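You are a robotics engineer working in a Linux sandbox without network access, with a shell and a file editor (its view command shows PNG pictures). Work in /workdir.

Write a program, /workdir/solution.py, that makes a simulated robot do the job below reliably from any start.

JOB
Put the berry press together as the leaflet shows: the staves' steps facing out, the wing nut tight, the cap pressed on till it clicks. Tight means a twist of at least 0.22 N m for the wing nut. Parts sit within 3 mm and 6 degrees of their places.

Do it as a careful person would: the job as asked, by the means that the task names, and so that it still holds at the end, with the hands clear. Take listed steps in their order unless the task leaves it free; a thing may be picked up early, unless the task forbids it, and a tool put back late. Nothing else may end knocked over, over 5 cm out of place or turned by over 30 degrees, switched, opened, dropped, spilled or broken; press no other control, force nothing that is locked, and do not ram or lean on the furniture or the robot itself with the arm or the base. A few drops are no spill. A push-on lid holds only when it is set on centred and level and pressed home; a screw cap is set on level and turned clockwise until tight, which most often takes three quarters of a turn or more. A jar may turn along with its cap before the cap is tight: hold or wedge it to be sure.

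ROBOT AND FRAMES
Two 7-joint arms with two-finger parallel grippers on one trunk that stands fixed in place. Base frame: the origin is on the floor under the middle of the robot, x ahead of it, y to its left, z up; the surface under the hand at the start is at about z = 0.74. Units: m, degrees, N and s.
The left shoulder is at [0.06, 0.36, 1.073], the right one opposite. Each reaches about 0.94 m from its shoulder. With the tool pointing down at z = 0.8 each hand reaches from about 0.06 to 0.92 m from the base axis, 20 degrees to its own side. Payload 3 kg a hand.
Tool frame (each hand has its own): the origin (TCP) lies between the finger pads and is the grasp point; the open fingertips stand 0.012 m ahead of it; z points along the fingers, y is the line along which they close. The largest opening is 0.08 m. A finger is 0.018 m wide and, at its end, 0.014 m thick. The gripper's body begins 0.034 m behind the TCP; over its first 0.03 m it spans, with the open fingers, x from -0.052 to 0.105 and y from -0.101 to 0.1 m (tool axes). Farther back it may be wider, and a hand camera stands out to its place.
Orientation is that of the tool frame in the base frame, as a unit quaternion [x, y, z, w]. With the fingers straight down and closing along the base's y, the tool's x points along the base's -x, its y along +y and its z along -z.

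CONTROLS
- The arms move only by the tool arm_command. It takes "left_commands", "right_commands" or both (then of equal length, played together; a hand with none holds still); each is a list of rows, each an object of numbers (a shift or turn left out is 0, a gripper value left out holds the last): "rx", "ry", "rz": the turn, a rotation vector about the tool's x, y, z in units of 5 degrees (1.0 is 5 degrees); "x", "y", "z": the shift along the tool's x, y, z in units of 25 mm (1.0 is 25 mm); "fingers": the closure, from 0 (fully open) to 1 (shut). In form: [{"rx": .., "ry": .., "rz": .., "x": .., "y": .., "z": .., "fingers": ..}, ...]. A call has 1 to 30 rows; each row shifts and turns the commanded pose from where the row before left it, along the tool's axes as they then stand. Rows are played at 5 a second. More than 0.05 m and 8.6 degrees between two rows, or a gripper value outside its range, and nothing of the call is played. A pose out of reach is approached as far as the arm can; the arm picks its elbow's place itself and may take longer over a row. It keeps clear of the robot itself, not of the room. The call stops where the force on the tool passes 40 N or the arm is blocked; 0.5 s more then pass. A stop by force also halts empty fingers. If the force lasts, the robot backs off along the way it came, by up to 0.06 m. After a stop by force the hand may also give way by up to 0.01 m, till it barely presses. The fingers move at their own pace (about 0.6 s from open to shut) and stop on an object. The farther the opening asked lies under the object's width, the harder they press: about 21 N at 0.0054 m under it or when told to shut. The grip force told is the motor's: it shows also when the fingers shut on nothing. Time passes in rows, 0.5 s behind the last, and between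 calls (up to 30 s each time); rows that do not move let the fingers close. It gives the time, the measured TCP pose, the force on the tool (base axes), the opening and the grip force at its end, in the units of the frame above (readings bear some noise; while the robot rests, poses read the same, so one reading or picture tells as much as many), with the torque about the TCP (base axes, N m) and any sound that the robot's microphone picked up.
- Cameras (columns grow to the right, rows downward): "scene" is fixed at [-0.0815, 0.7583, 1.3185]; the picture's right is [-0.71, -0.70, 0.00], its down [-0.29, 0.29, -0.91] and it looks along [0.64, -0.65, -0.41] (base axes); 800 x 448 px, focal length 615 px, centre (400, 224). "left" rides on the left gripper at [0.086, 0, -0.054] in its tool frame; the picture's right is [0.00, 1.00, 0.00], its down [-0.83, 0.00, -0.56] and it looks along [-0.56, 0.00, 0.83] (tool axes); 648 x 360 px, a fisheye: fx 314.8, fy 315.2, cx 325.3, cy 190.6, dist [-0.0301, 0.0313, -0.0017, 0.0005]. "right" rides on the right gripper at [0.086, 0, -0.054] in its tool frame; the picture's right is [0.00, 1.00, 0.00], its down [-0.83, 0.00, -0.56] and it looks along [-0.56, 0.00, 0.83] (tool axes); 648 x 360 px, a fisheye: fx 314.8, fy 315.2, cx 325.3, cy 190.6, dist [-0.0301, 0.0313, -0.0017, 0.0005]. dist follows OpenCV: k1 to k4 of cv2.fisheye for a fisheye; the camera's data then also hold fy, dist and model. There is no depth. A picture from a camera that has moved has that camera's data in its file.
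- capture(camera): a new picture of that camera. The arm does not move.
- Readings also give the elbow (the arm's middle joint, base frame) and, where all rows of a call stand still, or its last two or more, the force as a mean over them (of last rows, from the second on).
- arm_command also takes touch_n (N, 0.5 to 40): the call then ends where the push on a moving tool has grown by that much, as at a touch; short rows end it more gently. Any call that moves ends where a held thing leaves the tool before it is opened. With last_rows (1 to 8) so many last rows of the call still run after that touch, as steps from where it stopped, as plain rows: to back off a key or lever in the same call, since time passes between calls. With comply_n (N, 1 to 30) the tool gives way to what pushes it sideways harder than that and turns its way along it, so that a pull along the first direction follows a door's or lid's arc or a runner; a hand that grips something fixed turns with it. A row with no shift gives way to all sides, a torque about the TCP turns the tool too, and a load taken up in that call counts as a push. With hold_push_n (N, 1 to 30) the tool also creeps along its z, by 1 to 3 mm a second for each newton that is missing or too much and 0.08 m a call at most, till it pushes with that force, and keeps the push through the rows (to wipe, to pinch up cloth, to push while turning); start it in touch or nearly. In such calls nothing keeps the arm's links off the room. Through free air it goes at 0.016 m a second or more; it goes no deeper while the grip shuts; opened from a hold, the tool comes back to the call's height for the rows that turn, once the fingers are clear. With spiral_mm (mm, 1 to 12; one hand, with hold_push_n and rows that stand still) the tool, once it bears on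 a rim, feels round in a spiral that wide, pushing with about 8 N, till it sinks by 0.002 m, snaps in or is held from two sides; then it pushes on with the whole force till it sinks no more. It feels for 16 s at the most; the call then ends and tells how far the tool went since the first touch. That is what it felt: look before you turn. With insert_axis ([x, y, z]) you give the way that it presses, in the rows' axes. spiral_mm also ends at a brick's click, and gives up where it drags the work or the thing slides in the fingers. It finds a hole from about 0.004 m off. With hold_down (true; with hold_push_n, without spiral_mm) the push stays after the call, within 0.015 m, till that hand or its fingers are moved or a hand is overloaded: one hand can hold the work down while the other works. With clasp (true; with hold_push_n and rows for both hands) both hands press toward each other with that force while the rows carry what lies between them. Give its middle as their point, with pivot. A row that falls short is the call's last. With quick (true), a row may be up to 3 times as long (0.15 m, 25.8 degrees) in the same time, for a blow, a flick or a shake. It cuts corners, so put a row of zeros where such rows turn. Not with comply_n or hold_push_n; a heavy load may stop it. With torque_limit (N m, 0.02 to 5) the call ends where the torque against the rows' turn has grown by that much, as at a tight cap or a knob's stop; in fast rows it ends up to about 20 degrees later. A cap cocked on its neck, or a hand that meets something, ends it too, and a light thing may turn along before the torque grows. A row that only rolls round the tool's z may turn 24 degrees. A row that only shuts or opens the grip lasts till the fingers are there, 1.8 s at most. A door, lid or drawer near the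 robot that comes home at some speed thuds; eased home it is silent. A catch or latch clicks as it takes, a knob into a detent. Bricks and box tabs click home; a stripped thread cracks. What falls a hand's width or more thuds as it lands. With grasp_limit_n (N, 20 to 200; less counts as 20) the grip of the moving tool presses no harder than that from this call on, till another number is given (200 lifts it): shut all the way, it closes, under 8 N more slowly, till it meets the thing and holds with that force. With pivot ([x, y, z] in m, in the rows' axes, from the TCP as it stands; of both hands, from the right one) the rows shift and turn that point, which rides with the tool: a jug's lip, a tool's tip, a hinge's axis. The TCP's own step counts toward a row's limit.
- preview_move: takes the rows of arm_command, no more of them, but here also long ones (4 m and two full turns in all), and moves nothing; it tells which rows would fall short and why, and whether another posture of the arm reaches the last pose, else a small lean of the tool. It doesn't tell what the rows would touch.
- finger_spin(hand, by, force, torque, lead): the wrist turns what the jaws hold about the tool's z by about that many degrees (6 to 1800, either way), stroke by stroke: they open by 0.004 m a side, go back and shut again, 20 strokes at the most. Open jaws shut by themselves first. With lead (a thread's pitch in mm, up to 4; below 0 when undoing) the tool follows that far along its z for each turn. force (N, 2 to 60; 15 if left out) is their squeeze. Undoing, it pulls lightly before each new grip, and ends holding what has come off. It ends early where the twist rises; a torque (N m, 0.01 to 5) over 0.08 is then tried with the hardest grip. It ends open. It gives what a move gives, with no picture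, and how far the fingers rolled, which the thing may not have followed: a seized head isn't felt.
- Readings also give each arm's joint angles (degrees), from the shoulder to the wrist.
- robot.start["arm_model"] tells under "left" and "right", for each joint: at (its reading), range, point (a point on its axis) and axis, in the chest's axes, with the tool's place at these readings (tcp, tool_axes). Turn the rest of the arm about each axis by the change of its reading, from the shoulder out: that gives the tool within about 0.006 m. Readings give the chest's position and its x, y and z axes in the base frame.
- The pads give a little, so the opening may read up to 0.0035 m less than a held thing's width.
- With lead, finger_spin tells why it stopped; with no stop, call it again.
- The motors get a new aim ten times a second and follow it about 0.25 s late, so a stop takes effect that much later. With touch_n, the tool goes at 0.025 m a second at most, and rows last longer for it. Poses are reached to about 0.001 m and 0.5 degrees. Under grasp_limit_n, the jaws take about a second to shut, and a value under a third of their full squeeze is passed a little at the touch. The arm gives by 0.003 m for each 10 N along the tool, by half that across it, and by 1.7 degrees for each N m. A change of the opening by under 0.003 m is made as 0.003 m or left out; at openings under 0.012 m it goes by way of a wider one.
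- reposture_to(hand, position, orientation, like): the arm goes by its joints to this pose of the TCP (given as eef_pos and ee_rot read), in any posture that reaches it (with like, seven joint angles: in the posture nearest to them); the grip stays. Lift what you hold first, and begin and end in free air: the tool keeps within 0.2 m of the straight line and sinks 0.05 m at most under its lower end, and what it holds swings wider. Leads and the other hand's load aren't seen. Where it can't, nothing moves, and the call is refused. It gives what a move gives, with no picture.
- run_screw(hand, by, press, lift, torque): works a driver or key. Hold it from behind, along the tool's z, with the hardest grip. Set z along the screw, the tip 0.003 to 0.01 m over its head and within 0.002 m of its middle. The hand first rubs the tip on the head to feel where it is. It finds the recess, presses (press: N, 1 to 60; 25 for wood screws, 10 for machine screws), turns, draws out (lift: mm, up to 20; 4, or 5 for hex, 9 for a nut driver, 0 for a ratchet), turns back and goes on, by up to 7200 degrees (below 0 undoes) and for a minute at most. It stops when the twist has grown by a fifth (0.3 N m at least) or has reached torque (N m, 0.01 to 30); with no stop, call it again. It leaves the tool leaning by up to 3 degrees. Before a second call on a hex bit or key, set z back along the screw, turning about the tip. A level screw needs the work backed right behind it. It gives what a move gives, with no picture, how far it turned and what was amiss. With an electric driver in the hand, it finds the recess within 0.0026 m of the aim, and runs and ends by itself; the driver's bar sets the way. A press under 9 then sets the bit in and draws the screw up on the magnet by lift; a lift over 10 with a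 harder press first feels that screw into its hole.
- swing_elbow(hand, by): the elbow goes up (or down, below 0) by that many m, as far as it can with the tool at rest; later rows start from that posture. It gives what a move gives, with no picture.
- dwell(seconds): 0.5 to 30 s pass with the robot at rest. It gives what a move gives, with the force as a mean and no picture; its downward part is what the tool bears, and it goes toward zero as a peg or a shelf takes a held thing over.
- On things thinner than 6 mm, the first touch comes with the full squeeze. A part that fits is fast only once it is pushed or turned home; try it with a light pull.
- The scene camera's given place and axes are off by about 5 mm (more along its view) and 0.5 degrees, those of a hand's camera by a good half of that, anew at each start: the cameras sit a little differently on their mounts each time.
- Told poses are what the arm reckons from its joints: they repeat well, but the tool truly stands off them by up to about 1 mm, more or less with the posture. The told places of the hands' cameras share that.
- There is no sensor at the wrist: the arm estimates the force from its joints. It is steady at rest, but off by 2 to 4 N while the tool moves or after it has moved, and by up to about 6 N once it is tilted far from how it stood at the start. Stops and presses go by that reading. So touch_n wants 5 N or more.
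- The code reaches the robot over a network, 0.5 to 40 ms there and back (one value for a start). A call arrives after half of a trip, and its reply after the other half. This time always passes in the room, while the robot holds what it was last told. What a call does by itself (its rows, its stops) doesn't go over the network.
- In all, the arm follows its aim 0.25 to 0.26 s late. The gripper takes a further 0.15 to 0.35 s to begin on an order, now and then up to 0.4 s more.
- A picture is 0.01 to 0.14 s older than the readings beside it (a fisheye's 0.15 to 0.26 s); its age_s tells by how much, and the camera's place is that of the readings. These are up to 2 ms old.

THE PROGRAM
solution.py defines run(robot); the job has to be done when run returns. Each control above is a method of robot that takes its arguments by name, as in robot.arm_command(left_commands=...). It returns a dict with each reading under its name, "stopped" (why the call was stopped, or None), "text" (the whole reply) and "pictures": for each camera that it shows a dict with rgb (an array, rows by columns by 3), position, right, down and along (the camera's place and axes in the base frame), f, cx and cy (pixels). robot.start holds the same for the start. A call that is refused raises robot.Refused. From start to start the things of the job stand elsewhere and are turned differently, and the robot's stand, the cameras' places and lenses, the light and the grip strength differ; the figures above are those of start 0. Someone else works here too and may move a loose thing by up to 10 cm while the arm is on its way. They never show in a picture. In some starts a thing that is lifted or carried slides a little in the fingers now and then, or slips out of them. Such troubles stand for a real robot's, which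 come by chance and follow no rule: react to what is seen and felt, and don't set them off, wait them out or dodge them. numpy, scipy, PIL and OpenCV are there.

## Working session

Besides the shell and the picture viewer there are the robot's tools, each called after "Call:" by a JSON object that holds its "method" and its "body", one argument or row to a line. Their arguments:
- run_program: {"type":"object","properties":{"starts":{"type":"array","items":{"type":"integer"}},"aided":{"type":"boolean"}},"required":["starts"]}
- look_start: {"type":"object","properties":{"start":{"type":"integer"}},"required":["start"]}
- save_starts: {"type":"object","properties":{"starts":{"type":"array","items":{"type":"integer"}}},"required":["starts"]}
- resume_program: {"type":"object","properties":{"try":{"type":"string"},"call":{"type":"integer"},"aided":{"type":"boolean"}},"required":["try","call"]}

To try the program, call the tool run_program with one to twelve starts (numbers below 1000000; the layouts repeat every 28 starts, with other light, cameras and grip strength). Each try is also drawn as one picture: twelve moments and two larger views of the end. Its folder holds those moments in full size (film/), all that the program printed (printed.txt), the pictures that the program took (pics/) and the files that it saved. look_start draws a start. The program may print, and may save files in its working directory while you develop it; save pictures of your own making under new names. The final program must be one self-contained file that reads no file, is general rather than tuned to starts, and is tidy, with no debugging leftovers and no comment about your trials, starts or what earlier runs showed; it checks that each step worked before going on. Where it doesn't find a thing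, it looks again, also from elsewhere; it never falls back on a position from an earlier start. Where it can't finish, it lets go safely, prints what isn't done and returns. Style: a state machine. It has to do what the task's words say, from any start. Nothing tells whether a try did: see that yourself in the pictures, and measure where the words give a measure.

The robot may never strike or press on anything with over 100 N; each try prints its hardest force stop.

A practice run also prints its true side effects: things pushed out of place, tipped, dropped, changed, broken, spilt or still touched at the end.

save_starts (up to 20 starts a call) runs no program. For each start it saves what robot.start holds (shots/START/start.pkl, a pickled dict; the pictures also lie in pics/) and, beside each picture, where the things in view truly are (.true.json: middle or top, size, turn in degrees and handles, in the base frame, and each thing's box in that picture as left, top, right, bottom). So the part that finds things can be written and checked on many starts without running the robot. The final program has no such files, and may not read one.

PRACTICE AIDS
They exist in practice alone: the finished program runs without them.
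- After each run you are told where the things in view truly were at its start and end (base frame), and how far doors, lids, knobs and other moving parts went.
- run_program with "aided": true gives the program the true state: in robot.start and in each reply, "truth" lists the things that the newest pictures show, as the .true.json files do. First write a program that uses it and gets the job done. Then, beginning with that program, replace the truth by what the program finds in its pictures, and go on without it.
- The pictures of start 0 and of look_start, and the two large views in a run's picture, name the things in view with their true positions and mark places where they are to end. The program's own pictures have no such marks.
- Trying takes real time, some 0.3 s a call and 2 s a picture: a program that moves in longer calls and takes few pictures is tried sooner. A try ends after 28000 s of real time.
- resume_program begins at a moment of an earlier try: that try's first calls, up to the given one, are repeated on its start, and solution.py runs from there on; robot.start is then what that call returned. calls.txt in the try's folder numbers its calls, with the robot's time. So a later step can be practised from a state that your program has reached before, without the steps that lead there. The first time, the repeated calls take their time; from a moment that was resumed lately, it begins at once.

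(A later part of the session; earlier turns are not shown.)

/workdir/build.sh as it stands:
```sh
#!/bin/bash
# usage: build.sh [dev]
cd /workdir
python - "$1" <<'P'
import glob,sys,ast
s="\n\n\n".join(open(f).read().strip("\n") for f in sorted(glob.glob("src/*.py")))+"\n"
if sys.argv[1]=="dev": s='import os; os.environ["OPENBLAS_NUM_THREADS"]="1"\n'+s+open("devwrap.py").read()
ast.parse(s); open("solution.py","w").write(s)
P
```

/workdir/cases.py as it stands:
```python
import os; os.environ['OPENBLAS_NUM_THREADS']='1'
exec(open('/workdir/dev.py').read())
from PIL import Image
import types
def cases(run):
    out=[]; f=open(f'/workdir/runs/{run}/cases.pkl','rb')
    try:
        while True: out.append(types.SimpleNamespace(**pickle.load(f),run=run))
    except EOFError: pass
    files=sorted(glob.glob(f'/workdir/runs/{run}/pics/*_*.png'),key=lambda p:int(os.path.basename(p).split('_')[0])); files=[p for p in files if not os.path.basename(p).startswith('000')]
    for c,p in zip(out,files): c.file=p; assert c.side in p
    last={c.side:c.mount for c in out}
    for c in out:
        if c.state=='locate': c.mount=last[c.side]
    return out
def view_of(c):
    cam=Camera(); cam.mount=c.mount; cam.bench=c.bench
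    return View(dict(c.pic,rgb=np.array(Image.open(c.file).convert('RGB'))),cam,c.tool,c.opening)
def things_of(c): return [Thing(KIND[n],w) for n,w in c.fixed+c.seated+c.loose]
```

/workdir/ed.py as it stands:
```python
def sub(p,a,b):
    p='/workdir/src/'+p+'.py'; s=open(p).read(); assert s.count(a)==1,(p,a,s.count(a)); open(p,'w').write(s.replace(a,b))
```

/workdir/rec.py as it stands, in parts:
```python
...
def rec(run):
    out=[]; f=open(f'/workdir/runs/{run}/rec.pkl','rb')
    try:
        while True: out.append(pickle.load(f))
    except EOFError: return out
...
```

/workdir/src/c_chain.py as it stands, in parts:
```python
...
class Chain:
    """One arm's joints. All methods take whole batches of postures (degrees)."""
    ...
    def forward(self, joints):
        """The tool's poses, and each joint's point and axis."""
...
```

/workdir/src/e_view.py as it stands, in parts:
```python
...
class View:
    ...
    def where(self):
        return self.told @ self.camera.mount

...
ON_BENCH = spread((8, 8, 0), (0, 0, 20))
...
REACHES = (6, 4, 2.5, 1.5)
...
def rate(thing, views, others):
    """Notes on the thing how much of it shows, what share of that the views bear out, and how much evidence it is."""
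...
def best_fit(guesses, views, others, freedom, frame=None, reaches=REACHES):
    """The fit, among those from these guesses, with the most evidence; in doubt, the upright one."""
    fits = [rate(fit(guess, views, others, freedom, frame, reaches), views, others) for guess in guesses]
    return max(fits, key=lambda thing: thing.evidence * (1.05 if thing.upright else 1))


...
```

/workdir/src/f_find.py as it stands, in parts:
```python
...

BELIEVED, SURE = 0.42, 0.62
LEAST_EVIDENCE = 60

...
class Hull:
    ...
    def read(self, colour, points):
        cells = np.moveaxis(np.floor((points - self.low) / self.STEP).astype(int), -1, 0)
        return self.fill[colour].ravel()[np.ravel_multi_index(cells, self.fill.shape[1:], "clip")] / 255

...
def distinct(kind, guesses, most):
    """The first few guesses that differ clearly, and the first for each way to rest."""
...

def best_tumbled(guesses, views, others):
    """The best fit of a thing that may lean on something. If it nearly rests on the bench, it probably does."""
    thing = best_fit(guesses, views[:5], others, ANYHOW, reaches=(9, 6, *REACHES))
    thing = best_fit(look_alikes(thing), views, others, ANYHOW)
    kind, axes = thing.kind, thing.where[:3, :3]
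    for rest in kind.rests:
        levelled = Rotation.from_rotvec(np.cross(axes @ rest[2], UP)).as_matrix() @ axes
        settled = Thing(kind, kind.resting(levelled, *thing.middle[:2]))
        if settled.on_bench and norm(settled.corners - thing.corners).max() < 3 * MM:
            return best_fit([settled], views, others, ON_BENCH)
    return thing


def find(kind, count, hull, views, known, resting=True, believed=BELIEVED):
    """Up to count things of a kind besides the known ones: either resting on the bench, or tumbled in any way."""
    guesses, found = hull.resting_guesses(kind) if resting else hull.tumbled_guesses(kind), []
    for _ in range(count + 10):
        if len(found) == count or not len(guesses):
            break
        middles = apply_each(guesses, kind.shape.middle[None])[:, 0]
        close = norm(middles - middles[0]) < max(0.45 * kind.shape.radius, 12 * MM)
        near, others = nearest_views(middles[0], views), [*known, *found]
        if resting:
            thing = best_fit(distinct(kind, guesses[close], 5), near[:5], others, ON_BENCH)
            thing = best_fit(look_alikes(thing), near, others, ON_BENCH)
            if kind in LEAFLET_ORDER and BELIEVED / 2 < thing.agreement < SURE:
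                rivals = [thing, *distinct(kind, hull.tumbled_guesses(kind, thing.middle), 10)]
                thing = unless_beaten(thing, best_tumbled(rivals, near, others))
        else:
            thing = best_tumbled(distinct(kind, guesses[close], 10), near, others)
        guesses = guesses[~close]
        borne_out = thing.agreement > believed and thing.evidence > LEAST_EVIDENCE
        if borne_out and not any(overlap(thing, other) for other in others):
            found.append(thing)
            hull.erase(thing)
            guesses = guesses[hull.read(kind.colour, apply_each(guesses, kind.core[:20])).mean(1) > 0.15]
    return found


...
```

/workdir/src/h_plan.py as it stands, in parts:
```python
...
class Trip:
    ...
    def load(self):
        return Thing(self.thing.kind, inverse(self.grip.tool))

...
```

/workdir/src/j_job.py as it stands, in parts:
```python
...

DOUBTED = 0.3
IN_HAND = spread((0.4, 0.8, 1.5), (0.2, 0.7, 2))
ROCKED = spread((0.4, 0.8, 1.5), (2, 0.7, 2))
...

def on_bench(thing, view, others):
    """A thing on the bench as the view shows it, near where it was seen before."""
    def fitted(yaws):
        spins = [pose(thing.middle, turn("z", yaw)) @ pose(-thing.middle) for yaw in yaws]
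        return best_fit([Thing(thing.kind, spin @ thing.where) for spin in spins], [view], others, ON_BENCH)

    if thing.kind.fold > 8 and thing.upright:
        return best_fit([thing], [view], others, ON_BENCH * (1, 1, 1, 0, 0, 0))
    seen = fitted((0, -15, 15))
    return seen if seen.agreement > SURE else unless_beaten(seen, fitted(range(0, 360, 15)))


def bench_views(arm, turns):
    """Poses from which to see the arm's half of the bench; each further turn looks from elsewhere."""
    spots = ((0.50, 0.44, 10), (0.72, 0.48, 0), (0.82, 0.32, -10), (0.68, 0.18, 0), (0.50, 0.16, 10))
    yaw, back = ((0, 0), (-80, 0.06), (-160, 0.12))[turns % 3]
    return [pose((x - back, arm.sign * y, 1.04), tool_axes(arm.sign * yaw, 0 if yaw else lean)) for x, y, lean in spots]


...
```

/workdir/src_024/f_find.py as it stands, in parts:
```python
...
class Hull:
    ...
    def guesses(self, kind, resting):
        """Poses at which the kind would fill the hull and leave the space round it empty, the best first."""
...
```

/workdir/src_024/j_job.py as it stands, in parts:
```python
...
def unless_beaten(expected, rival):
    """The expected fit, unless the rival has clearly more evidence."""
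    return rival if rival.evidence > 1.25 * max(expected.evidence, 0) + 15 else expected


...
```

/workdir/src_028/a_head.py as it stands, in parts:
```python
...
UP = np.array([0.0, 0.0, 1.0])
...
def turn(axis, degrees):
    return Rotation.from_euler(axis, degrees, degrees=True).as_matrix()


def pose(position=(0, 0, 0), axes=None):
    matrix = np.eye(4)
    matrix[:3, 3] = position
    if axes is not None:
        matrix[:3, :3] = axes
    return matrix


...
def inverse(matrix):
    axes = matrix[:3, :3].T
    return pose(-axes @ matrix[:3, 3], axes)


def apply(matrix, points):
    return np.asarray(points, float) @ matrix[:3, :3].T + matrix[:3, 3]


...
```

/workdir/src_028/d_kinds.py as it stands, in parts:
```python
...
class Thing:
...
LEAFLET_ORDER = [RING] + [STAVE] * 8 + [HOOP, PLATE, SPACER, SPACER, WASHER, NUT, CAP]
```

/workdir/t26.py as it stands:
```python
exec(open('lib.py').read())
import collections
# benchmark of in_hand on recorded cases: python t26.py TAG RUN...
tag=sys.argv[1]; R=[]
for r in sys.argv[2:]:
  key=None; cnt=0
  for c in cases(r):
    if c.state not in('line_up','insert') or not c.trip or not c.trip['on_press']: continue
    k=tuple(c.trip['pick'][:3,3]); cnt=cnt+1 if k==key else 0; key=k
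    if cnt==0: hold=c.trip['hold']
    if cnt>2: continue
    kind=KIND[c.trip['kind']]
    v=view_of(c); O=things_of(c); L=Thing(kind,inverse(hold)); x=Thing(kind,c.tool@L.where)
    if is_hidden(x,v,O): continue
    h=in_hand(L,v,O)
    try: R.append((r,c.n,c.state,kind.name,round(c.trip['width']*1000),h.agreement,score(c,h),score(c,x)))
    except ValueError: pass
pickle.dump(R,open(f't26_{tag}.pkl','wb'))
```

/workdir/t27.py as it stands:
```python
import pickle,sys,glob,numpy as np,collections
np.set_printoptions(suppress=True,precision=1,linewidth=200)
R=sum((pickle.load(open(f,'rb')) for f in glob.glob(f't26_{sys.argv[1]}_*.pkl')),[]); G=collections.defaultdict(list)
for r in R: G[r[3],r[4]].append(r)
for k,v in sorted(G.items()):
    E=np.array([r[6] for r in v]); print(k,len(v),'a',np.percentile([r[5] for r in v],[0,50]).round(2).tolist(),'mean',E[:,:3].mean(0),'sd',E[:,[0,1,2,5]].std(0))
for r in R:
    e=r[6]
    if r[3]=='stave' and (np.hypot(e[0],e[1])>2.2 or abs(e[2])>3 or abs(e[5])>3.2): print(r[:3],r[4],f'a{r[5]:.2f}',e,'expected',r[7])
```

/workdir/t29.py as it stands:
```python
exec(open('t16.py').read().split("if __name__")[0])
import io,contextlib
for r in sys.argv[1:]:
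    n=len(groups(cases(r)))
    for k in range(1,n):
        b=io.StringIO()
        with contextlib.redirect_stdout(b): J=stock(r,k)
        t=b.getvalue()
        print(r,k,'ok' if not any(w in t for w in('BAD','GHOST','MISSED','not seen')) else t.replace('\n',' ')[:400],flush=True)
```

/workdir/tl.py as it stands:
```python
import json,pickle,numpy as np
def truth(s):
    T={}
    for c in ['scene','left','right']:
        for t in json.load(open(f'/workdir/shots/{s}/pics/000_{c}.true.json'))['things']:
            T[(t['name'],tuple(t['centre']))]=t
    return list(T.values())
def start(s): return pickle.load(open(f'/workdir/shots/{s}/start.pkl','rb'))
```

View /workdir/o.png

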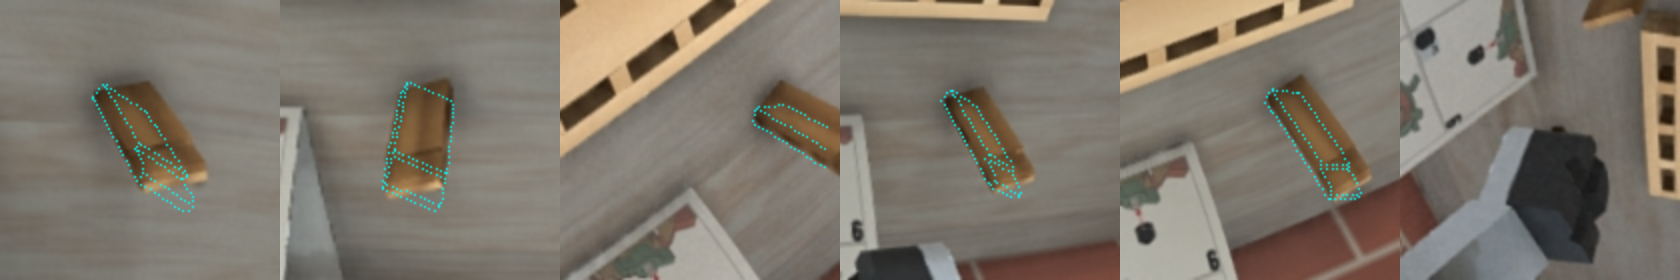

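```bash
cd /workdir; python - <<'E'
from ed import sub
s=open('src/j_job.py').read(); i=s.index('def on_bench(thing'); j=s.index('def bench_views')
open('src/j_job.py','w').write(s[:i]+s[j:])
sub('j_job',"on_bench(thing, view, others)","best_resting([thing], [view], others)")
sub('f_find','''def best_tumbled(guesses, views, others):''','''def best_resting(guesses, views, others):
    """The best fit of a thing that rests on the bench. Where that is poor, it is sought more widely, at every yaw."""
    thing = best_fit(guesses, views[:5], others, ON_BENCH)
    thing = rate(thing, views, others)
    if DOUBTED / 2 < thing.agreement < SURE and thing.kind in LEAFLET_ORDER:
        spins = [pose(thing.middle, turn("z", yaw)) @ pose(-thing.middle) for yaw in range(0, 360, 20)]
        rival = best_fit([Thing(thing.kind, spin @ thing.where) for spin in spins], views[:5], others, ON_BENCH,
                         reaches=(14, 10, *REACHES))
        thing = unless_beaten(thing, rate(rival, views, others))
    return thing


def best_tumbled(guesses, views, others):''')
sub('f_find',"""    thing = best_fit(guesses, views[:5], others, ON_BENCH)
    thing = rate(thing, views, others)
""","""    thing = rate(best_fit(guesses, views[:5], others, ON_BENCH), views, others)
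""")
sub('f_find',"thing = best_fit(distinct(kind, guesses[close], 5), near[:5], others, ON_BENCH)","thing = best_resting(distinct(kind, guesses[close], 5), near, others)")
sub('f_find',"BELIEVED, SURE = 0.42, 0.62\n","DOUBTED, BELIEVED, SURE = 0.3, 0.42, 0.62  # degrees of agreement with the views\n")
sub('f_find',"BELIEVED / 2 < thing.agreement < SURE:\n                rivals","BELIEVED / 2 < thing.agreement < SURE:\n                rivals")
sub('j_job',"DOUBTED = 0.3\n","")
E
sed -n '/^def best_resting/,/^def find_leaflet/p' src/f_find.py | head -5; sed -n '/    def approach/,/    def reach_down/p' src/j_job.py
```

```text
def best_resting(guesses, views, others):
    """The best fit of a thing that rests on the bench. Where that is poor, it is sought more widely, at every yaw."""
    thing = rate(best_fit(guesses, views[:5], others, ON_BENCH), views, others)
    if DOUBTED / 2 < thing.agreement < SURE and thing.kind in LEAFLET_ORDER:
        spins = [pose(thing.middle, turn("z", yaw)) @ pose(-thing.middle) for yaw in range(0, 360, 20)]
    def approach(self):
        """Brings the hand over the part, and checks that it and its neighbours are where they were."""
        trip, thing, arm = self.trip, self.trip.thing, self.trip.arm
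        self.engage(arm)
        if not self.is_passable(trip, from_home=False):
            arm.park(self.room)
        arm.travel(trip.pick, self.room, trip.grip.opening, over=VIEWING)
        view = arm.look()
        for other in without(self.loose, thing):
            if norm((other.middle - thing.middle)[:2]) < 0.2 and view.inside(view.project(other.middle), 25):
                rest = without(self.things, other)
                seen = rate(fit(other, [view], rest, ON_BENCH), [view], rest)
                if seen.shown > 0.6 and (seen.agreement < DOUBTED / 2 or norm(seen.middle - other.middle) > 10 * MM):
                    self.doubt(other)
        others = without(self.things, thing)
        if thing.on_bench:
            seen = best_resting([thing], [view], others)
        else:
            seen = rate(fit(thing, [view, *nearest_views(thing.middle, self.views, 3)], others, ANYHOW), [view], others)
        if seen.agreement < DOUBTED or norm(seen.middle - thing.middle) > 10 * MM:
            self.doubt(thing)
        else:
            planned = thing.where
            thing.where = unless_beaten(seen, best_fit(look_alikes(seen), [view], others, ON_BENCH)).where
            trip.pick = thing.where @ inverse(planned) @ trip.pick
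            if angle_between(thing.where, planned) > 15:
                return self.choose
        if pick_crowding(self.room, arm, trip.pick, trip.grip.opening, SCRAPING) == np.inf:
            return self.choose
        return self.reach_down

    def reach_down(self):
```

```bash
cd /workdir; python - <<'E'
from ed import sub
sub('f_find',"""        spins = [pose(thing.middle, turn("z", yaw)) @ pose(-thing.middle) for yaw in range(0, 360, 20)]
""","""        yaws = range(0, 360 // (thing.kind.fold if thing.upright else 1), 20)
        spins = [pose(thing.middle, turn("z", yaw)) @ pose(-thing.middle) for yaw in yaws]
""")
sub('e_view',"""    free, local = np.flatnonzero(freedom), inverse(frame) @ thing.where
""","""    shows_yaw = thing.kind.fold <= 8 or not thing.upright
    free, local = np.flatnonzero(freedom[:6 if shows_yaw else 5]), inverse(frame) @ thing.where
""")
E
export OPENBLAS_NUM_THREADS=1
(timeout 570 python t29.py 029_start57 029_start53 028_start45 > o1.txt 2>&1 & timeout 570 python t29.py 029_start62 029_start56 028_start47 028_start48 > o2.txt 2>&1; wait); grep -c ' ok' o1.txt o2.txt; grep -hv ' ok$' o1.txt o2.txt | cut -c1-330
```

```text
o1.txt:32
o2.txt:38
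```

```bash
cd /workdir; export OPENBLAS_NUM_THREADS=1; (python t26.py new_a 029_start53 029_start54 029_start56 028_start43 028_start45 & python t26.py new_b 029_start57 029_start62 029_start64 028_start48 028_start51; wait); python t27.py new; ./build.sh dev
```

```text
('cap', 22) 22 a [0.64, 0.75] mean [-0.4  0.3  1.4] sd [1.2 0.8 0.7 0. ]
('pressing plate', 32) 20 a [0.73, 0.81] mean [0.5 0.5 1.1] sd [1.  0.7 0.8 0. ]
('socket ring', 18) 20 a [0.69, 0.8] mean [-0.7  0.   1.2] sd [0.9 0.7 0.4 0.5]
('spacer', 48) 41 a [0.49, 0.71] mean [0.3 0.3 0.2] sd [1.2 0.8 0.5 0. ]
('stave', 8) 29 a [0.56, 0.85] mean [0.3 0.2 1.3] sd [1.3 0.8 1.3 1. ]
('stave', 34) 109 a [0.58, 0.75] mean [-0.3  0.3  0.6] sd [0.9 0.8 0.7 0.6]
('top hoop', 14) 20 a [0.53, 0.69] mean [-0.6 -0.1  0.2] sd [0.8 0.4 1.3 0.4]
('washer', 38) 20 a [0.8, 0.82] mean [0.  0.5 1.3] sd [1.2 1.  0.5 0. ]
('wing nut', 32) 20 a [0.58, 0.73] mean [-0.5  0.3  0.1] sd [1.2 0.6 0.6 0.7]
('029_start62', 110, 'line_up') 34 a0.81 [-0.5 -2.2 -0.4  0.2  1.   0. ] expected [-0.5 -0.2 -1.   0.3  1.  -0.3]
('029_start62', 292, 'line_up') 34 a0.70 [ 2.1 -1.1  0.4  0.3  0.  -0.9] expected [ 1.9 -0.6 -0.3  0.3  0.  -0.4]
('028_start51', 230, 'line_up') 8 a0.67 [ 0.3 -0.6  1.2  1.2  2.  -4. ] expected [-0.4 -3.   0.6  0.3  2.  -1.1]
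('028_start51', 232, 'insert') 8 a0.74 [ 6.  -1.1  3.5 11.1  1.  -3.9] expected [-0.2 -3.1 -0.1  0.7  1.  -0.4]
('029_start56', 66, 'line_up') 34 a0.75 [-2.2 -1.  -0.5  0.3  1.  -0.4] expected [-1.9 -0.6 -0.6  0.2  1.   0.2]
('029_start56', 68, 'insert') 34 a0.71 [-2.2 -0.6  0.   0.2  1.  -0.7] expected [-2.  -0.4 -0.1  0.2  1.  -0.1]
('028_start43', 896, 'insert') 8 a0.81 [-0.3  0.   6.1  0.2  0.  -0.7] expected [-0.3  0.5  2.   0.2  0.  -0.5]
```

Call:
{"method": "run_program", "body": {
  "starts": [68,70,72,77,80,83],
  "aided": true
}}

```text
start 68: the program ran to its end; ended at 1549 s after 655 calls; force stops 0; side effects: none; picture: runs/030_start68/film.png
truly, at the start (base frame, m): socket ring middle [0.634, -0.147, 0.752], turned -2.0 degrees; oak stave middle [0.826, 0.117, 0.745], turned 1.0 degrees; oak stave middle [0.733, 0.143, 0.787], turned -141.0 degrees; oak stave middle [0.472, 0.088, 0.787], turned -5.0 degrees; oak stave middle [0.774, -0.087, 0.787], turned -172.0 degrees; oak stave middle [0.563, 0.337, 0.787], turned 86.0 degrees; oak stave middle [0.416, 0.225, 0.787], turned 61.0 degrees; oak stave middle [0.536, 0.02, 0.787], turned 95.0 degrees; oak stave middle [0.826, 0.358, 0.787], turned -154.0 degrees; top hoop middle [0.909, -0.319, 0.749], turned -154.0 degrees; pressing plate middle [0.584, 0.168, 0.766], turned 30.0 degrees; spacer block middle [0.901, 0.387, 0.752], turned 42.0 degrees; spacer block middle [0.563, 0.402, 0.752], turned 56.0 degrees; thrust washer middle [0.472, -0.269, 0.744], turned 144.0 degrees; wing nut middle [0.409, -0.026, 0.75], turned -178.0 degrees; spindle cap middle [0.585, -0.281, 0.749], turned -39.0 degrees
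truly, at the end (base frame, m): socket ring middle [0.68, 0.049, 0.787], turned -180.0 degrees; oak stave middle [0.681, -0.006, 0.826], turned -90.0 degrees; oak stave middle [0.625, 0.049, 0.826], turned -179.0 degrees; oak stave middle [0.719, 0.011, 0.826], turned -45.0 degrees; oak stave middle [0.641, 0.01, 0.826], turned -135.0 degrees; oak stave middle [0.719, 0.089, 0.826], turned 45.0 degrees; oak stave middle [0.735, 0.05, 0.826], turned 0.0 degrees; oak stave middle [0.679, 0.105, 0.826], turned 90.0 degrees; oak stave middle [0.64, 0.088, 0.826], turned 135.0 degrees; top hoop middle [0.679, 0.05, 0.861], turned -90.0 degrees; pressing plate middle [0.68, 0.05, 0.809], turned 22.0 degrees; spacer block middle [0.68, 0.05, 0.847], turned 0.0 degrees; spacer block middle [0.681, 0.05, 0.871], turned 27.0 degrees; thrust washer middle [0.681, 0.05, 0.887], turned 144.0 degrees; wing nut middle [0.68, 0.05, 0.901], turned -78.0 degrees; spindle cap middle [0.68, 0.05, 0.922], turned -10.0 degrees
reach_down: stopped in row 7 (left hand): the arm was blocked; the commanded pose is now the measured one
reach_down: stopped in row 8 (left hand): the arm was blocked (forearm on something outside); the commanded pose is now the measured one
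reach_down: stopped in row 8 (left hand): the arm was blocked; the commanded pose is now the measured one
reach_down: the hand met something over the stave
The press is together.

start 70: the program ran to its end; ended at 1106 s after 478 calls; force stops 0; side effects: none; picture: runs/030_start70/film.png
truly, at the start (base frame, m): socket ring middle [0.552, -0.203, 0.752], turned -144.0 degrees; oak stave middle [0.712, 0.463, 0.787], turned -3.0 degrees; oak stave middle [0.892, 0.281, 0.787], turned 176.0 degrees; oak stave middle [0.783, 0.403, 0.787], turned 49.0 degrees; oak stave middle [0.532, -0.057, 0.787], turned -4.0 degrees; oak stave middle [0.793, 0.038, 0.787], turned 65.0 degrees; oak stave middle [0.907, 0.349, 0.787], turned 74.0 degrees; oak stave middle [0.857, -0.102, 0.787], turned -56.0 degrees; oak stave middle [0.69, -0.184, 0.787], turned 12.0 degrees; top hoop middle [0.834, -0.351, 0.749], turned -172.0 degrees; pressing plate middle [0.525, 0.269, 0.766], turned -124.0 degrees; spacer block middle [0.635, 0.194, 0.752], turned 19.0 degrees; spacer block middle [0.654, 0.325, 0.752], turned 22.0 degrees; thrust washer middle [0.704, -0.517, 0.744], turned -75.0 degrees; wing nut middle [0.671, -0.432, 0.75], turned 27.0 degrees; spindle cap middle [0.643, -0.352, 0.749], turned -82.0 degrees
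truly, at the end (base frame, m): socket ring middle [0.73, -0.05, 0.787], turned -90.0 degrees; oak stave middle [0.785, -0.05, 0.826], turned 0.0 degrees; oak stave middle [0.674, -0.05, 0.827], turned 180.0 degrees; oak stave middle [0.691, -0.011, 0.827], turned 135.0 degrees; oak stave middle [0.69, -0.089, 0.826], turned -135.0 degrees; oak stave middle [0.729, 0.005, 0.826], turned 90.0 degrees; oak stave middle [0.769, -0.011, 0.826], turned 45.0 degrees; oak stave middle [0.73, -0.106, 0.826], turned -90.0 degrees; oak stave middle [0.769, -0.089, 0.826], turned -45.0 degrees; top hoop middle [0.73, -0.051, 0.861], turned -90.0 degrees; pressing plate middle [0.73, -0.051, 0.809], turned -122.0 degrees; spacer block middle [0.731, -0.05, 0.847], turned -6.0 degrees; spacer block middle [0.73, -0.05, 0.871], turned -19.0 degrees; thrust washer middle [0.73, -0.051, 0.887], turned -30.0 degrees; wing nut middle [0.73, -0.05, 0.901], turned 65.0 degrees; spindle cap middle [0.73, -0.05, 0.922], turned -46.0 degrees
reach_down: the hand met something over the socket ring
The press is together.

start 72: the program ran to its end; ended at 1236 s after 528 calls; force stops 0; side effects: none; picture: runs/030_start72/film.png
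truly, at the start (base frame, m): socket ring middle [0.44, -0.28, 0.752], turned 22.0 degrees; oak stave middle [0.873, 0.231, 0.787], turned 146.0 degrees; oak stave middle [0.386, 0.137, 0.787], turned 15.0 degrees; oak stave middle [0.619, 0.268, 0.787], turned -111.0 degrees; oak stave middle [0.555, 0.077, 0.787], turned 164.0 degrees; oak stave middle [0.833, 0.087, 0.787], turned -98.0 degrees; oak stave middle [0.642, 0.065, 0.787], turned -3.0 degrees; oak stave middle [0.765, -0.013, 0.787], turned 120.0 degrees; oak stave middle [0.847, -0.098, 0.787], turned -13.0 degrees; top hoop middle [0.758, -0.324, 0.749], turned -17.0 degrees; pressing plate middle [0.517, -0.031, 0.766], turned 36.0 degrees; spacer block middle [0.676, 0.386, 0.752], turned -112.0 degrees; spacer block middle [0.611, 0.167, 0.752], turned 90.0 degrees; thrust washer middle [0.462, -0.407, 0.744], turned 124.0 degrees; wing nut middle [0.629, -0.597, 0.75], turned -16.0 degrees; spindle cap middle [0.785, -0.481, 0.749], turned -153.0 degrees
truly, at the end (base frame, m): socket ring middle [0.68, -0.101, 0.787], turned 90.0 degrees; oak stave middle [0.624, -0.101, 0.826], turned 180.0 degrees; oak stave middle [0.68, -0.156, 0.826], turned -90.0 degrees; oak stave middle [0.719, -0.061, 0.826], turned 45.0 degrees; oak stave middle [0.64, -0.062, 0.826], turned 135.0 degrees; oak stave middle [0.718, -0.14, 0.826], turned -45.0 degrees; oak stave middle [0.641, -0.14, 0.826], turned -135.0 degrees; oak stave middle [0.68, -0.045, 0.826], turned 90.0 degrees; oak stave middle [0.735, -0.101, 0.827], turned 0.0 degrees; top hoop middle [0.679, -0.101, 0.861], turned 90.0 degrees; pressing plate middle [0.68, -0.1, 0.809], turned 32.0 degrees; spacer block middle [0.68, -0.1, 0.871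], turned -141.0 degrees; spacer block middle [0.68, -0.1, 0.847], turned 74.0 degrees; thrust washer middle [0.68, -0.1, 0.887], turned 154.0 degrees; wing nut middle [0.68, -0.1, 0.901], turned 62.0 degrees; spindle cap middle [0.68, -0.1, 0.922], turned -106.0 degrees
carry: the part slipped out of the fingers
grasp: the fingers didn't close on the cap
The press is together.

start 77: the program ran to its end; ended at 913 s after 376 calls; force stops 0; side effects: none; picture: runs/030_start77/film.png
truly, at the start (base frame, m): socket ring middle [0.647, -0.46, 0.752], turned -62.0 degrees; oak stave middle [0.563, 0.355, 0.787], turned 95.0 degrees; oak stave middle [0.843, 0.278, 0.787], turned -81.0 degrees; oak stave middle [0.813, 0.083, 0.787], turned 42.0 degrees; oak stave middle [0.949, 0.337, 0.787], turned 179.0 degrees; oak stave middle [0.738, 0.129, 0.787], turned 92.0 degrees; oak stave middle [0.827, 0.161, 0.787], turned 17.0 degrees; oak stave middle [0.42, 0.161, 0.787], turned 15.0 degrees; oak stave middle [0.477, 0.058, 0.787], turned -1.0 degrees; top hoop middle [0.662, -0.158, 0.749], turned 16.0 degrees; pressing plate middle [0.599, 0.162, 0.766], turned 80.0 degrees; spacer block middle [0.605, 0.301, 0.752], turned 96.0 degrees; spacer block middle [0.498, 0.484, 0.752], turned -11.0 degrees; thrust washer middle [0.691, -0.305, 0.744], turned 67.0 degrees; wing nut middle [0.524, -0.292, 0.75], turned 32.0 degrees; spindle cap middle [0.511, -0.109, 0.749], turned -102.0 degrees
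truly, at the end (base frame, m): socket ring middle [0.68, 0.0, 0.787], turned 0.0 degrees; oak stave middle [0.641, 0.039, 0.827], turned 135.0 degrees; oak stave middle [0.625, 0.0, 0.826], turned -180.0 degrees; oak stave middle [0.681, -0.055, 0.826], turned -90.0 degrees; oak stave middle [0.68, 0.056, 0.826], turned 90.0 degrees; oak stave middle [0.641, -0.039, 0.826], turned -135.0 degrees; oak stave middle [0.736, 0.0, 0.826], turned 1.0 degrees; oak stave middle [0.72, 0.039, 0.826], turned 45.0 degrees; oak stave middle [0.72, -0.039, 0.826], turned -45.0 degrees; top hoop middle [0.681, 0.001, 0.861], turned 90.0 degrees; pressing plate middle [0.68, 0.0, 0.809], turned 64.0 degrees; spacer block middle [0.681, 0.001, 0.871], turned 57.0 degrees; spacer block middle [0.68, 0.0, 0.847], turned -40.0 degrees; thrust washer middle [0.68, 0.0, 0.887], turned 68.0 degrees; wing nut middle [0.68, 0.0, 0.901], turned 73.0 degrees; spindle cap middle [0.68, 0.0, 0.922], turned -103.0 degrees
The press is together.

start 80: the program ran to its end; ended at 926 s after 380 calls; force stops 0; side effects: none; picture: runs/030_start80/film.png
truly, at the start (base frame, m): socket ring middle [0.463, -0.31, 0.752], turned 111.0 degrees; oak stave middle [0.646, 0.289, 0.787], turned 176.0 degrees; oak stave middle [0.643, 0.435, 0.787], turned -17.0 degrees; oak stave middle [0.832, 0.253, 0.787], turned 121.0 degrees; oak stave middle [0.399, 0.03, 0.787], turned -154.0 degrees; oak stave middle [0.643, 0.062, 0.787], turned 115.0 degrees; oak stave middle [0.82, 0.02, 0.787], turned -17.0 degrees; oak stave middle [0.814, -0.114, 0.787], turned 86.0 degrees; oak stave middle [0.566, 0.116, 0.787], turned -129.0 degrees; top hoop middle [0.716, -0.334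, 0.749], turned 101.0 degrees; pressing plate middle [0.531, -0.048, 0.766], turned 76.0 degrees; spacer block middle [0.702, 0.403, 0.752], turned 17.0 degrees; spacer block middle [0.642, 0.205, 0.752], turned -19.0 degrees; thrust washer middle [0.796, -0.182, 0.744], turned -14.0 degrees; wing nut middle [0.54, -0.513, 0.75], turned -131.0 degrees; spindle cap middle [0.647, -0.492, 0.749], turned 174.0 degrees
truly, at the end (base frame, m): socket ring middle [0.68, -0.05, 0.787], turned -179.0 degrees; oak stave middle [0.64, -0.011, 0.826], turned 135.0 degrees; oak stave middle [0.719, -0.089, 0.826], turned -44.0 degrees; oak stave middle [0.718, -0.01, 0.826], turned 45.0 degrees; oak stave middle [0.624, -0.05, 0.826], turned -179.0 degrees; oak stave middle [0.735, -0.049, 0.826], turned 1.0 degrees; oak stave middle [0.68, -0.105, 0.826], turned -89.0 degrees; oak stave middle [0.679, 0.006, 0.826], turned 90.0 degrees; oak stave middle [0.641, -0.089, 0.826], turned -134.0 degrees; top hoop middle [0.68, -0.051, 0.861], turned 90.0 degrees; pressing plate middle [0.68, -0.05, 0.809], turned 152.0 degrees; spacer block middle [0.68, -0.051, 0.871], turned -24.0 degrees; spacer block middle [0.68, -0.05, 0.847], turned -62.0 degrees; thrust washer middle [0.681, -0.05, 0.887], turned 60.0 degrees; wing nut middle [0.68, -0.05, 0.901], turned -114.0 degrees; spindle cap middle [0.68, -0.05, 0.922], turned -141.0 degrees
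The press is together.

start 83: the program ran to its end; ended at 1014 s after 418 calls; force stops 0; side effects: none; picture: runs/030_start83/film.png
truly, at the start (base frame, m): socket ring middle [0.496, -0.178, 0.752], turned -139.0 degrees; oak stave middle [0.794, 0.044, 0.787], turned 129.0 degrees; oak stave middle [0.626, 0.161, 0.787], turned 107.0 degrees; oak stave middle [0.49, -0.058, 0.757], turned 99.0 degrees; oak stave middle [0.488, 0.01, 0.787], turned 68.0 degrees; oak stave middle [0.744, 0.084, 0.787], turned -103.0 degrees; oak stave middle [0.557, 0.088, 0.787], turned -58.0 degrees; oak stave middle [0.57, 0.381, 0.787], turned -92.0 degrees; oak stave middle [0.619, 0.294, 0.787], turned 155.0 degrees; top hoop middle [0.819, -0.366, 0.749], turned -132.0 degrees; pressing plate middle [0.447, 0.126, 0.766], turned 16.0 degrees; spacer block middle [0.85, 0.249, 0.752], turned -131.0 degrees; spacer block middle [0.699, 0.396, 0.752], turned 29.0 degrees; thrust washer middle [0.669, -0.563, 0.744], turned -57.0 degrees; wing nut middle [0.604, -0.462, 0.75], turned -134.0 degrees; spindle cap middle [0.644, -0.294, 0.749], turned -179.0 degrees
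truly, at the end (base frame, m): socket ring middle [0.68, -0.05, 0.787], turned -90.0 degrees; oak stave middle [0.68, 0.005, 0.827], turned 90.0 degrees; oak stave middle [0.719, -0.089, 0.827], turned -45.0 degrees; oak stave middle [0.624, -0.05, 0.826], turned 180.0 degrees; oak stave middle [0.719, -0.011, 0.827], turned 45.0 degrees; oak stave middle [0.735, -0.05, 0.826], turned 0.0 degrees; oak stave middle [0.64, -0.089, 0.826], turned -134.0 degrees; oak stave middle [0.68, -0.105, 0.827], turned -90.0 degrees; oak stave middle [0.641, -0.011, 0.827], turned 135.0 degrees; top hoop middle [0.681, -0.052, 0.861], turned -90.0 degrees; pressing plate middle [0.681, -0.051, 0.809], turned 29.0 degrees; spacer block middle [0.679, -0.05, 0.847], turned -179.0 degrees; spacer block middle [0.679, -0.05, 0.871], turned -11.0 degrees; thrust washer middle [0.68, -0.051, 0.887], turned -13.0 degrees; wing nut middle [0.68, -0.05, 0.901], turned -117.0 degrees; spindle cap middle [0.68, -0.05, 0.922], turned -148.0 degrees
grasp: the fingers didn't close on the top hoop
The press is together.
```

```bash
cd /workdir; grep -E 'choose|FAILED|blocked|approach|changed' runs/030_start68/log.txt | cut -c1-150 | head -24; echo; grep -B4 -A5 FAILED runs/030_start70/log.txt | cut -c1-150; cat > t32.py <<'E'
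exec(open('lib.py').read())
from rec import rec
run=sys.argv[1]; R=rec(run); st=R[0][2]
W=sorted(glob.glob(f'runs/{run}/world_*.pkl'))
for n,(name,kw,r) in enumerate(R):
    if 'block' not in (r.get('stopped') or ''): continue
    h='left' if 'left_commands' in kw else 'right'; ch=Chain(st['arm_model'][h],pose(st['chest position'],np.transpose(st['chest axes'])))
    K=[Thing(KIND[a],w) for x in pickle.load(open([w for w in W if int(w[-7:-4])<n][-1],'rb')) for a,w in x]
    q=np.array(r[h+'_joint angles']); T,P,A=(v[0] for v in ch.forward(q[None]))
    z=A[4]*np.sign(A[4]@(P[4]-P[3])); y=A[5]; x=np.cross(y,z); F=pose(P[5],np.array([x,y,z]).T)
    fa=np.linspace(P[3],P[4],7); links=np.concatenate([fa,fa[3:]+.08*y]); d=[(cKDTree(apply(t.where,t.kind.cloud)).query(links)[0].min(),t.kind.name) for t in K]
    print(n,h,q.astype(int),'spindle in link5',apply(inverse(F),K[0].where[:3,3]+.1824*UP)*1000,f'{min(d)[0]*1000:.0f}',min(d)[1],'wrist',P[5]*1000,'tcp',T[:3,3]*1000,'axis',y)
E
python t32.py 030_start68
```

```text
choose #40 t63.5 stave DRAG [825.8 117.  745.5] left w0 l104 z55 c1.5 cpu13.6
  approach #45 t107.7 e[-0.5 -0.   0.5] dy-154 tilt90/90 true[826. 117. 745.] h107
    # 46  the arm was blocked; the commanded pose is n  [829.7 123.8 798.8] F [-2.3, 0.6, 2.4] T [-0.16, -0.15, 0.16] op 0.0
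reach_down #46 t112.1 FAILED Mishap stopped in row 7 (left hand): the arm was blocked; the commanded pose is now the measured one
choose #84 t168.6 stave DRAG [825.5 117.2 745.5] left w0 l102 z54 c1.6 cpu12.7
  approach #88 t207.9 e[-1.4 -0.2  0.5] dy-154 tilt90/90 true[826. 117. 745.] h107
    # 89  the arm was blocked (forearm on something ou  [830.4 129.9 799.8] F [-1.0, -0.6, 0.0] T [-0.08, -0.22, 0.12] op 0.0
reach_down #89 t213.8 FAILED Mishap stopped in row 8 (left hand): the arm was blocked (forearm on something outside); the commanded pose is now the me
choose #127 t269.9 stave DRAG [825.9 116.9 745.5] left w0 l101 z60 c1.7 cpu13.0
  approach #132 t310.0 e[-1.   0.1  0.5] dy-154 tilt90/90 true[826. 117. 745.] h115
    # 133  the arm was blocked; the commanded pose is n  [847.1 118.1 793.2] F [-1.7, 0.5, 0.3] T [-0.11, -0.24, 0.1] op 0.0
reach_down #133 t315.4 FAILED Mishap stopped in row 8 (left hand): the arm was blocked; the commanded pose is now the measured one
choose #171 t372.0 stave DRAG [826.  116.8 745.5] left w0 l95 z55 c1.8 cpu13.8
  approach #176 t412.6 e[-1.4  1.   0.5] dy-154 tilt90/90 true[826. 117. 745.] h114
    # 178  the force on the tool changed by as much as   [842.7 116.6 768.2] F [-3.7, -0.7, 1.0] T [0.04, -0.26, 0.3] op 0.0
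choose #218 t483.0 socket ring [ 633.2 -147.2  752. ] right w18 l40 z21 c8.2 cpu2.7
  approach #221 t517.3 e[-0.7  0.9  0. ] dy-0 tilt0/0 true[ 634. -147.  752.] h116
choose #233 t549.4 stave STAGE [794.2 169.5 745.5] left w34 l90 z47 c16.2 cpu0.9
  approach #239 t565.6 e[-0.7 -0.5  0.5] dy151 tilt90/90 true[795. 169. 745.] h116
choose #286 t648.1 stave [ 527.7 -124.   745.5] right w34 l60 z47 c10.1 cpu1.0
  approach #291 t685.5 e[-1.5 -0.5  0.5] dy151 tilt90/90 true[ 529. -124.  745.] h115
    # 292  the force on the tool changed by as much as   [ 527.2 -125.2  762.3] F [0.0, 1.2, 1.0] T [0.18, 0.17, -0.05] op 0.0522
reach_down #292 t691.3 FAILED Mishap the hand met something over the stave
choose #331 t750.4 stave [ 552.3 -168.5  745.5] right w34 l60 z62 c7.5 cpu1.0

  take_stock #94 t193.6 rack:0.63 sock:0.62 pres:0.81 top :0.71 stav:0.70 stav:0.71 stav:0.76 stav:0.70 stav:0.59 stav:0.71 stav:0.68 stav:0.67 spac:0
choose #94 t193.6 socket ring [ 552.4 -203.4  752. ] right w18 l40 z21 c8.3 cpu2.4
  approach #99 t228.7 e[1.3 0.7 0. ] dy-0 tilt0/0 true[ 552. -203.  752.] h115
    # 100  the force on the tool changed by as much as   [ 507.6 -233.5  779.5] F [1.4, -0.6, 3.0] T [0.45, 0.02, -0.33] op 0.036
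reach_down #100 t234.1 FAILED Mishap the hand met something over the socket ring
  recover #101 t235.2 
  survey #139 t294.9 
  take_stock #139 t294.9 rack:0.64 sock:0.63 pres:0.77 top :0.68 stav:0.72 stav:0.77 stav:0.74 stav:0.69 stav:0.67 stav:0.75 stav:0.68 stav:0.71 spac:
choose #139 t294.9 socket ring [ 473.4 -181.3  752. ] right w18 l40 z21 c8.3 cpu2.8
  approach #144 t325.9 e[1.4 0.5 0. ] dy0 tilt0/0 true[ 473. -181.  752.] h113
46 left [  13   66    9   55  -27   52 -107] spindle in link5 [  27.8 -106.7   38. ] 113 base wrist [715.  137.4 991.8] tcp [830.  123.8 798.9] axis [0.5 0.8 0.3]
89 left [  11   62   10   64  -26   43 -126] spindle in link5 [   8.8 -117.2   51.7] 124 base wrist [705.5 160.1 984.1] tcp [830.2 129.1 799.5] axis [0.5 0.8 0.2]
133 left [  10   65   10   62  -25   35 -109] spindle in link5 [  -4.9 -116.6   38.7] 118 base wrist [707.5 163.1 963.1] tcp [847.2 117.1 792.9] axis [0.5 0.8 0.2]
```

```bash
cd /workdir; ls; wc -l src/*; cat src/g_room*
```

```text
__pycache__
build.sh
cal30.pkl
camlib.py
cases.py
col.pkl
col1.py
dev.py
devwrap.py
ed.py
ex.py
ex2.py
ex3.py
ex4.py
g1.py
g2.py
geo.py
lib.py
m1.py
m2.py
m3.py
m4.py
m5.pkl
m5b.pkl
m5c.pkl
mont.py
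nut_exp.py
o.png
o1.txt
o2.txt
pics
rec.py
replay.py
runs
sab.py
shots
solution.py
src
src_024
src_027
src_028
start0
t1.py
t10.py
t11.py
t12.py
t13.py
t14.py
t15.py
t16.py
t17.py
t18.py
t19.py
t2.py
t20.py
t20_027_start31.pkl
t20_027_start37.pkl
t21.py
t22.py
t23.py
t24.py
t25.py
t26.py
t26_new_a.pkl
t26_new_b.pkl
t26_old_a.pkl
t26_old_b.pkl
t27.py
t28.py
t29.py
t3.py
t30.py
t31.py
t32.py
t33.py
t34.py
t35.py
t4.py
t5.py
t6.py
t7.py
t8.py
t9.py
tl.py
v1.py
v2.py
v3.py
v4.py
v5.py
v6.py
v7.py
v8.py
v9.py
w1.py
w10.py
w11.py
w12.py
w2.py
w3.py
w4.py
w5.py
w6.py
w7.py
w8.py
w9.py
wont.py
world30.pkl
world32.pkl
world34.pkl
world36.pkl
world38.pkl
world40.pkl
world42.pkl
world44.pkl
world49.pkl
world50.pkl
world52.pkl
world55.pkl
   92 src/a_head.py
  105 src/b_shape.py
  120 src/c_chain.py
  108 src/d_kinds.py
  270 src/e_view.py
  204 src/f_find.py
  104 src/g_room.py
  307 src/h_plan.py
  150 src/i_arm.py
  536 src/j_job.py
 1996 total

# ---------------------------------------------------------------- keeping clear

FULL_OPENING = 80 * MM
TIGHTEST = 2.2 * MM  # the least room that is planned for
SCRAPING = 0.5 * MM  # the least room that is put up with
OVER_LOOSE = TABLE_Z + STAVE.shape.corners[:, 2].max()


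def hand_boxes(opening):
    """The hand's half at y > 0 as boxes (low corner, high corner) in the tool frame; the fingertip comes first."""
    jaw = opening / 2 / MM
    return np.array([
        [(-9, jaw, -8), (9, jaw + 14, 12)],
        [(-10, jaw + 2, -16), (10, jaw + 21, -8)],
        [(-12, jaw, -35), (12, jaw + 27, -16)],
        [(-16, -1, -40), (16, 101, -34.5)],
        [(-21, -1, -95), (21, 102, -40)],
        [(-52, -1, -80), (-20, 18, -45)],
        [(20, -1, -125), (70, 22, -64)],
        [(70, -1, -100), (96, 30, -48)],
        [(96, -1, -100), (107, 30, -56)],
        [(-52, -1, -240), (52, 52, -95)],
        [(-75, -1, -180), (75, 75, -120)]]) * MM


class Room:
    """The things that the hand, its load and the arm have to keep clear of."""

    AMPLE = 25 * MM

    def __init__(self, things):
        self.points = np.concatenate([np.empty((0, 3)), *(apply(thing.where, thing.kind.cloud) for thing in things)])
        self.berths = np.concatenate([[], *(np.full(len(thing.kind.cloud), thing.kind.berth) for thing in things)])
        self.tree = cKDTree(self.points)

    def gap_to(self, where, boxes, near, mirrored=False):
        local = apply(inverse(where), self.points[near])
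        if mirrored:
            local[:, 1] = abs(local[:, 1])
        close = box_gaps(local, np.array([[boxes[:, 0].min(0), boxes[:, 1].max(0)]])) < self.AMPLE + self.berths[near]
        return (box_gaps(local[close], boxes) - self.berths[near][close]).min(initial=self.AMPLE)

    def clearance(self, tools, opening, load=None, floor=TABLE_Z):
        """The room left round the hand at each tool pose. The load is a thing whose pose is given in the tool frame."""
        places, boxes = tools[:, :3, 3], hand_boxes(opening)
        near = np.flatnonzero(box_gaps(self.points, np.array([[places.min(0), places.max(0) + 0.1 * UP]])) < 0.22)
        gaps = np.array([self.gap_to(tool, boxes, near, mirrored=True) for tool in tools] if len(near) else self.AMPLE)
        if load is not None:
            gaps = np.minimum(gaps, [self.gap_to(tool @ load.where, load.kind.shape.bounds, near) for tool in tools])
            gaps = np.minimum(gaps, places[:, 2] + (tools[:, 2, :3] @ load.corners.T).min(1) - floor)
        slopes = np.column_stack([tools[:, 2, 0], -abs(tools[:, 2, 1]), tools[:, 2, 2]])[:, None]
        heights = places[:, 2:] + np.minimum(slopes * boxes[:, 0], slopes * boxes[:, 1]).sum(2) - floor
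        if floor == TABLE_Z:
            heights[:, 0] = np.where(heights[:, 0] > 0.7 * MM, self.AMPLE, 0)
        return np.minimum(gaps, heights.min(1))

    def clears_arm(self, chain, postures):
        """Whether the forearm, which bulges to one side toward the wrist, is clear in all the postures."""
        _, joints, axes = chain.forward(postures)
        forearm = np.linspace(joints[:, 3], joints[:, 4], 7)
        links = np.concatenate([forearm, forearm[3:] + 0.08 * axes[:, 5]]).reshape(-1, 3)
        return min(self.tree.query(links, distance_upper_bound=0.1)[0].min(), links[:, 2].min() - TABLE_Z) > 0.072


def column(tool, rises):
    return np.array([raised(tool, rise) for rise in rises])


def arcs(start, end, winding):
    """Ways from one pose to another: straight first, then bowed upward, drawn toward the robot, the tool righted."""
    line = np.concatenate([start[None], path_between(start, end, winding)])
    yield line
    line = np.concatenate([start[None], path_between(start, end, winding, int(1.5 * len(line)) + 8)])
    swell = np.sin(np.linspace(0, np.pi, len(line)))[:, None]
    righting = np.cross(line[:, :3, 2], -UP)
    for back, right, rise in itertools.product((0, 0.1, 0.2), (0, 1), (0, 0.04, 0.08, 0.14)):
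        if norm(righting).max() > 0.3 or not right:
            way = line.copy()
            way[:, :3, 3] += swell * (-back, 0, 0) + swell * (2 - swell) * rise * UP
            way[:, :3, :3] = Rotation.from_rotvec(right * swell * righting).as_matrix() @ line[:, :3, :3]
            yield way


def find_route(chain, joints, start, end, room, opening, load=None, over=0.0, slack=0.0):
    """Poses up and across to a clear place over the end, and the posture at the end itself; None if there is no way.

    That place is at least so far over the end, and the joints keep so much slack. The way across stays over the
    tallest of the loose parts, since these may have been moved.
    """
    winding = chain.winding(joints, start, end)
    columns = [column(start, np.arange(0, 0.25, 0.008)), column(end, np.arange(over, 0.25, 0.008))]
    gaps = [room.clearance(poses, opening, load, OVER_LOOSE) for poses in columns]
    for wanted in (18 * MM, 7 * MM):
        first, last = (poses[np.argmax(gap >= wanted + 2 * MM)] for poses, gap in zip(columns, gaps))
        up, down = path_between(start, first, step=0.03), path_between(last, end, step=0.03)
        for across in arcs(first, last, winding):
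            if any(room.clearance(poses, opening, load, OVER_LOOSE).min() < wanted for poses in (across[::3], across)):
                continue
            postures, misses = (v[0] for v in chain.follow(joints[None], np.concatenate([up, across, down])[None]))
            least = min(slack, chain.slack(joints) - 1)
            if misses.max() < MM and chain.slack(postures).min() > least and room.clears_arm(chain, postures):
                return np.concatenate([up, across]), postures[-1]
    return None
```

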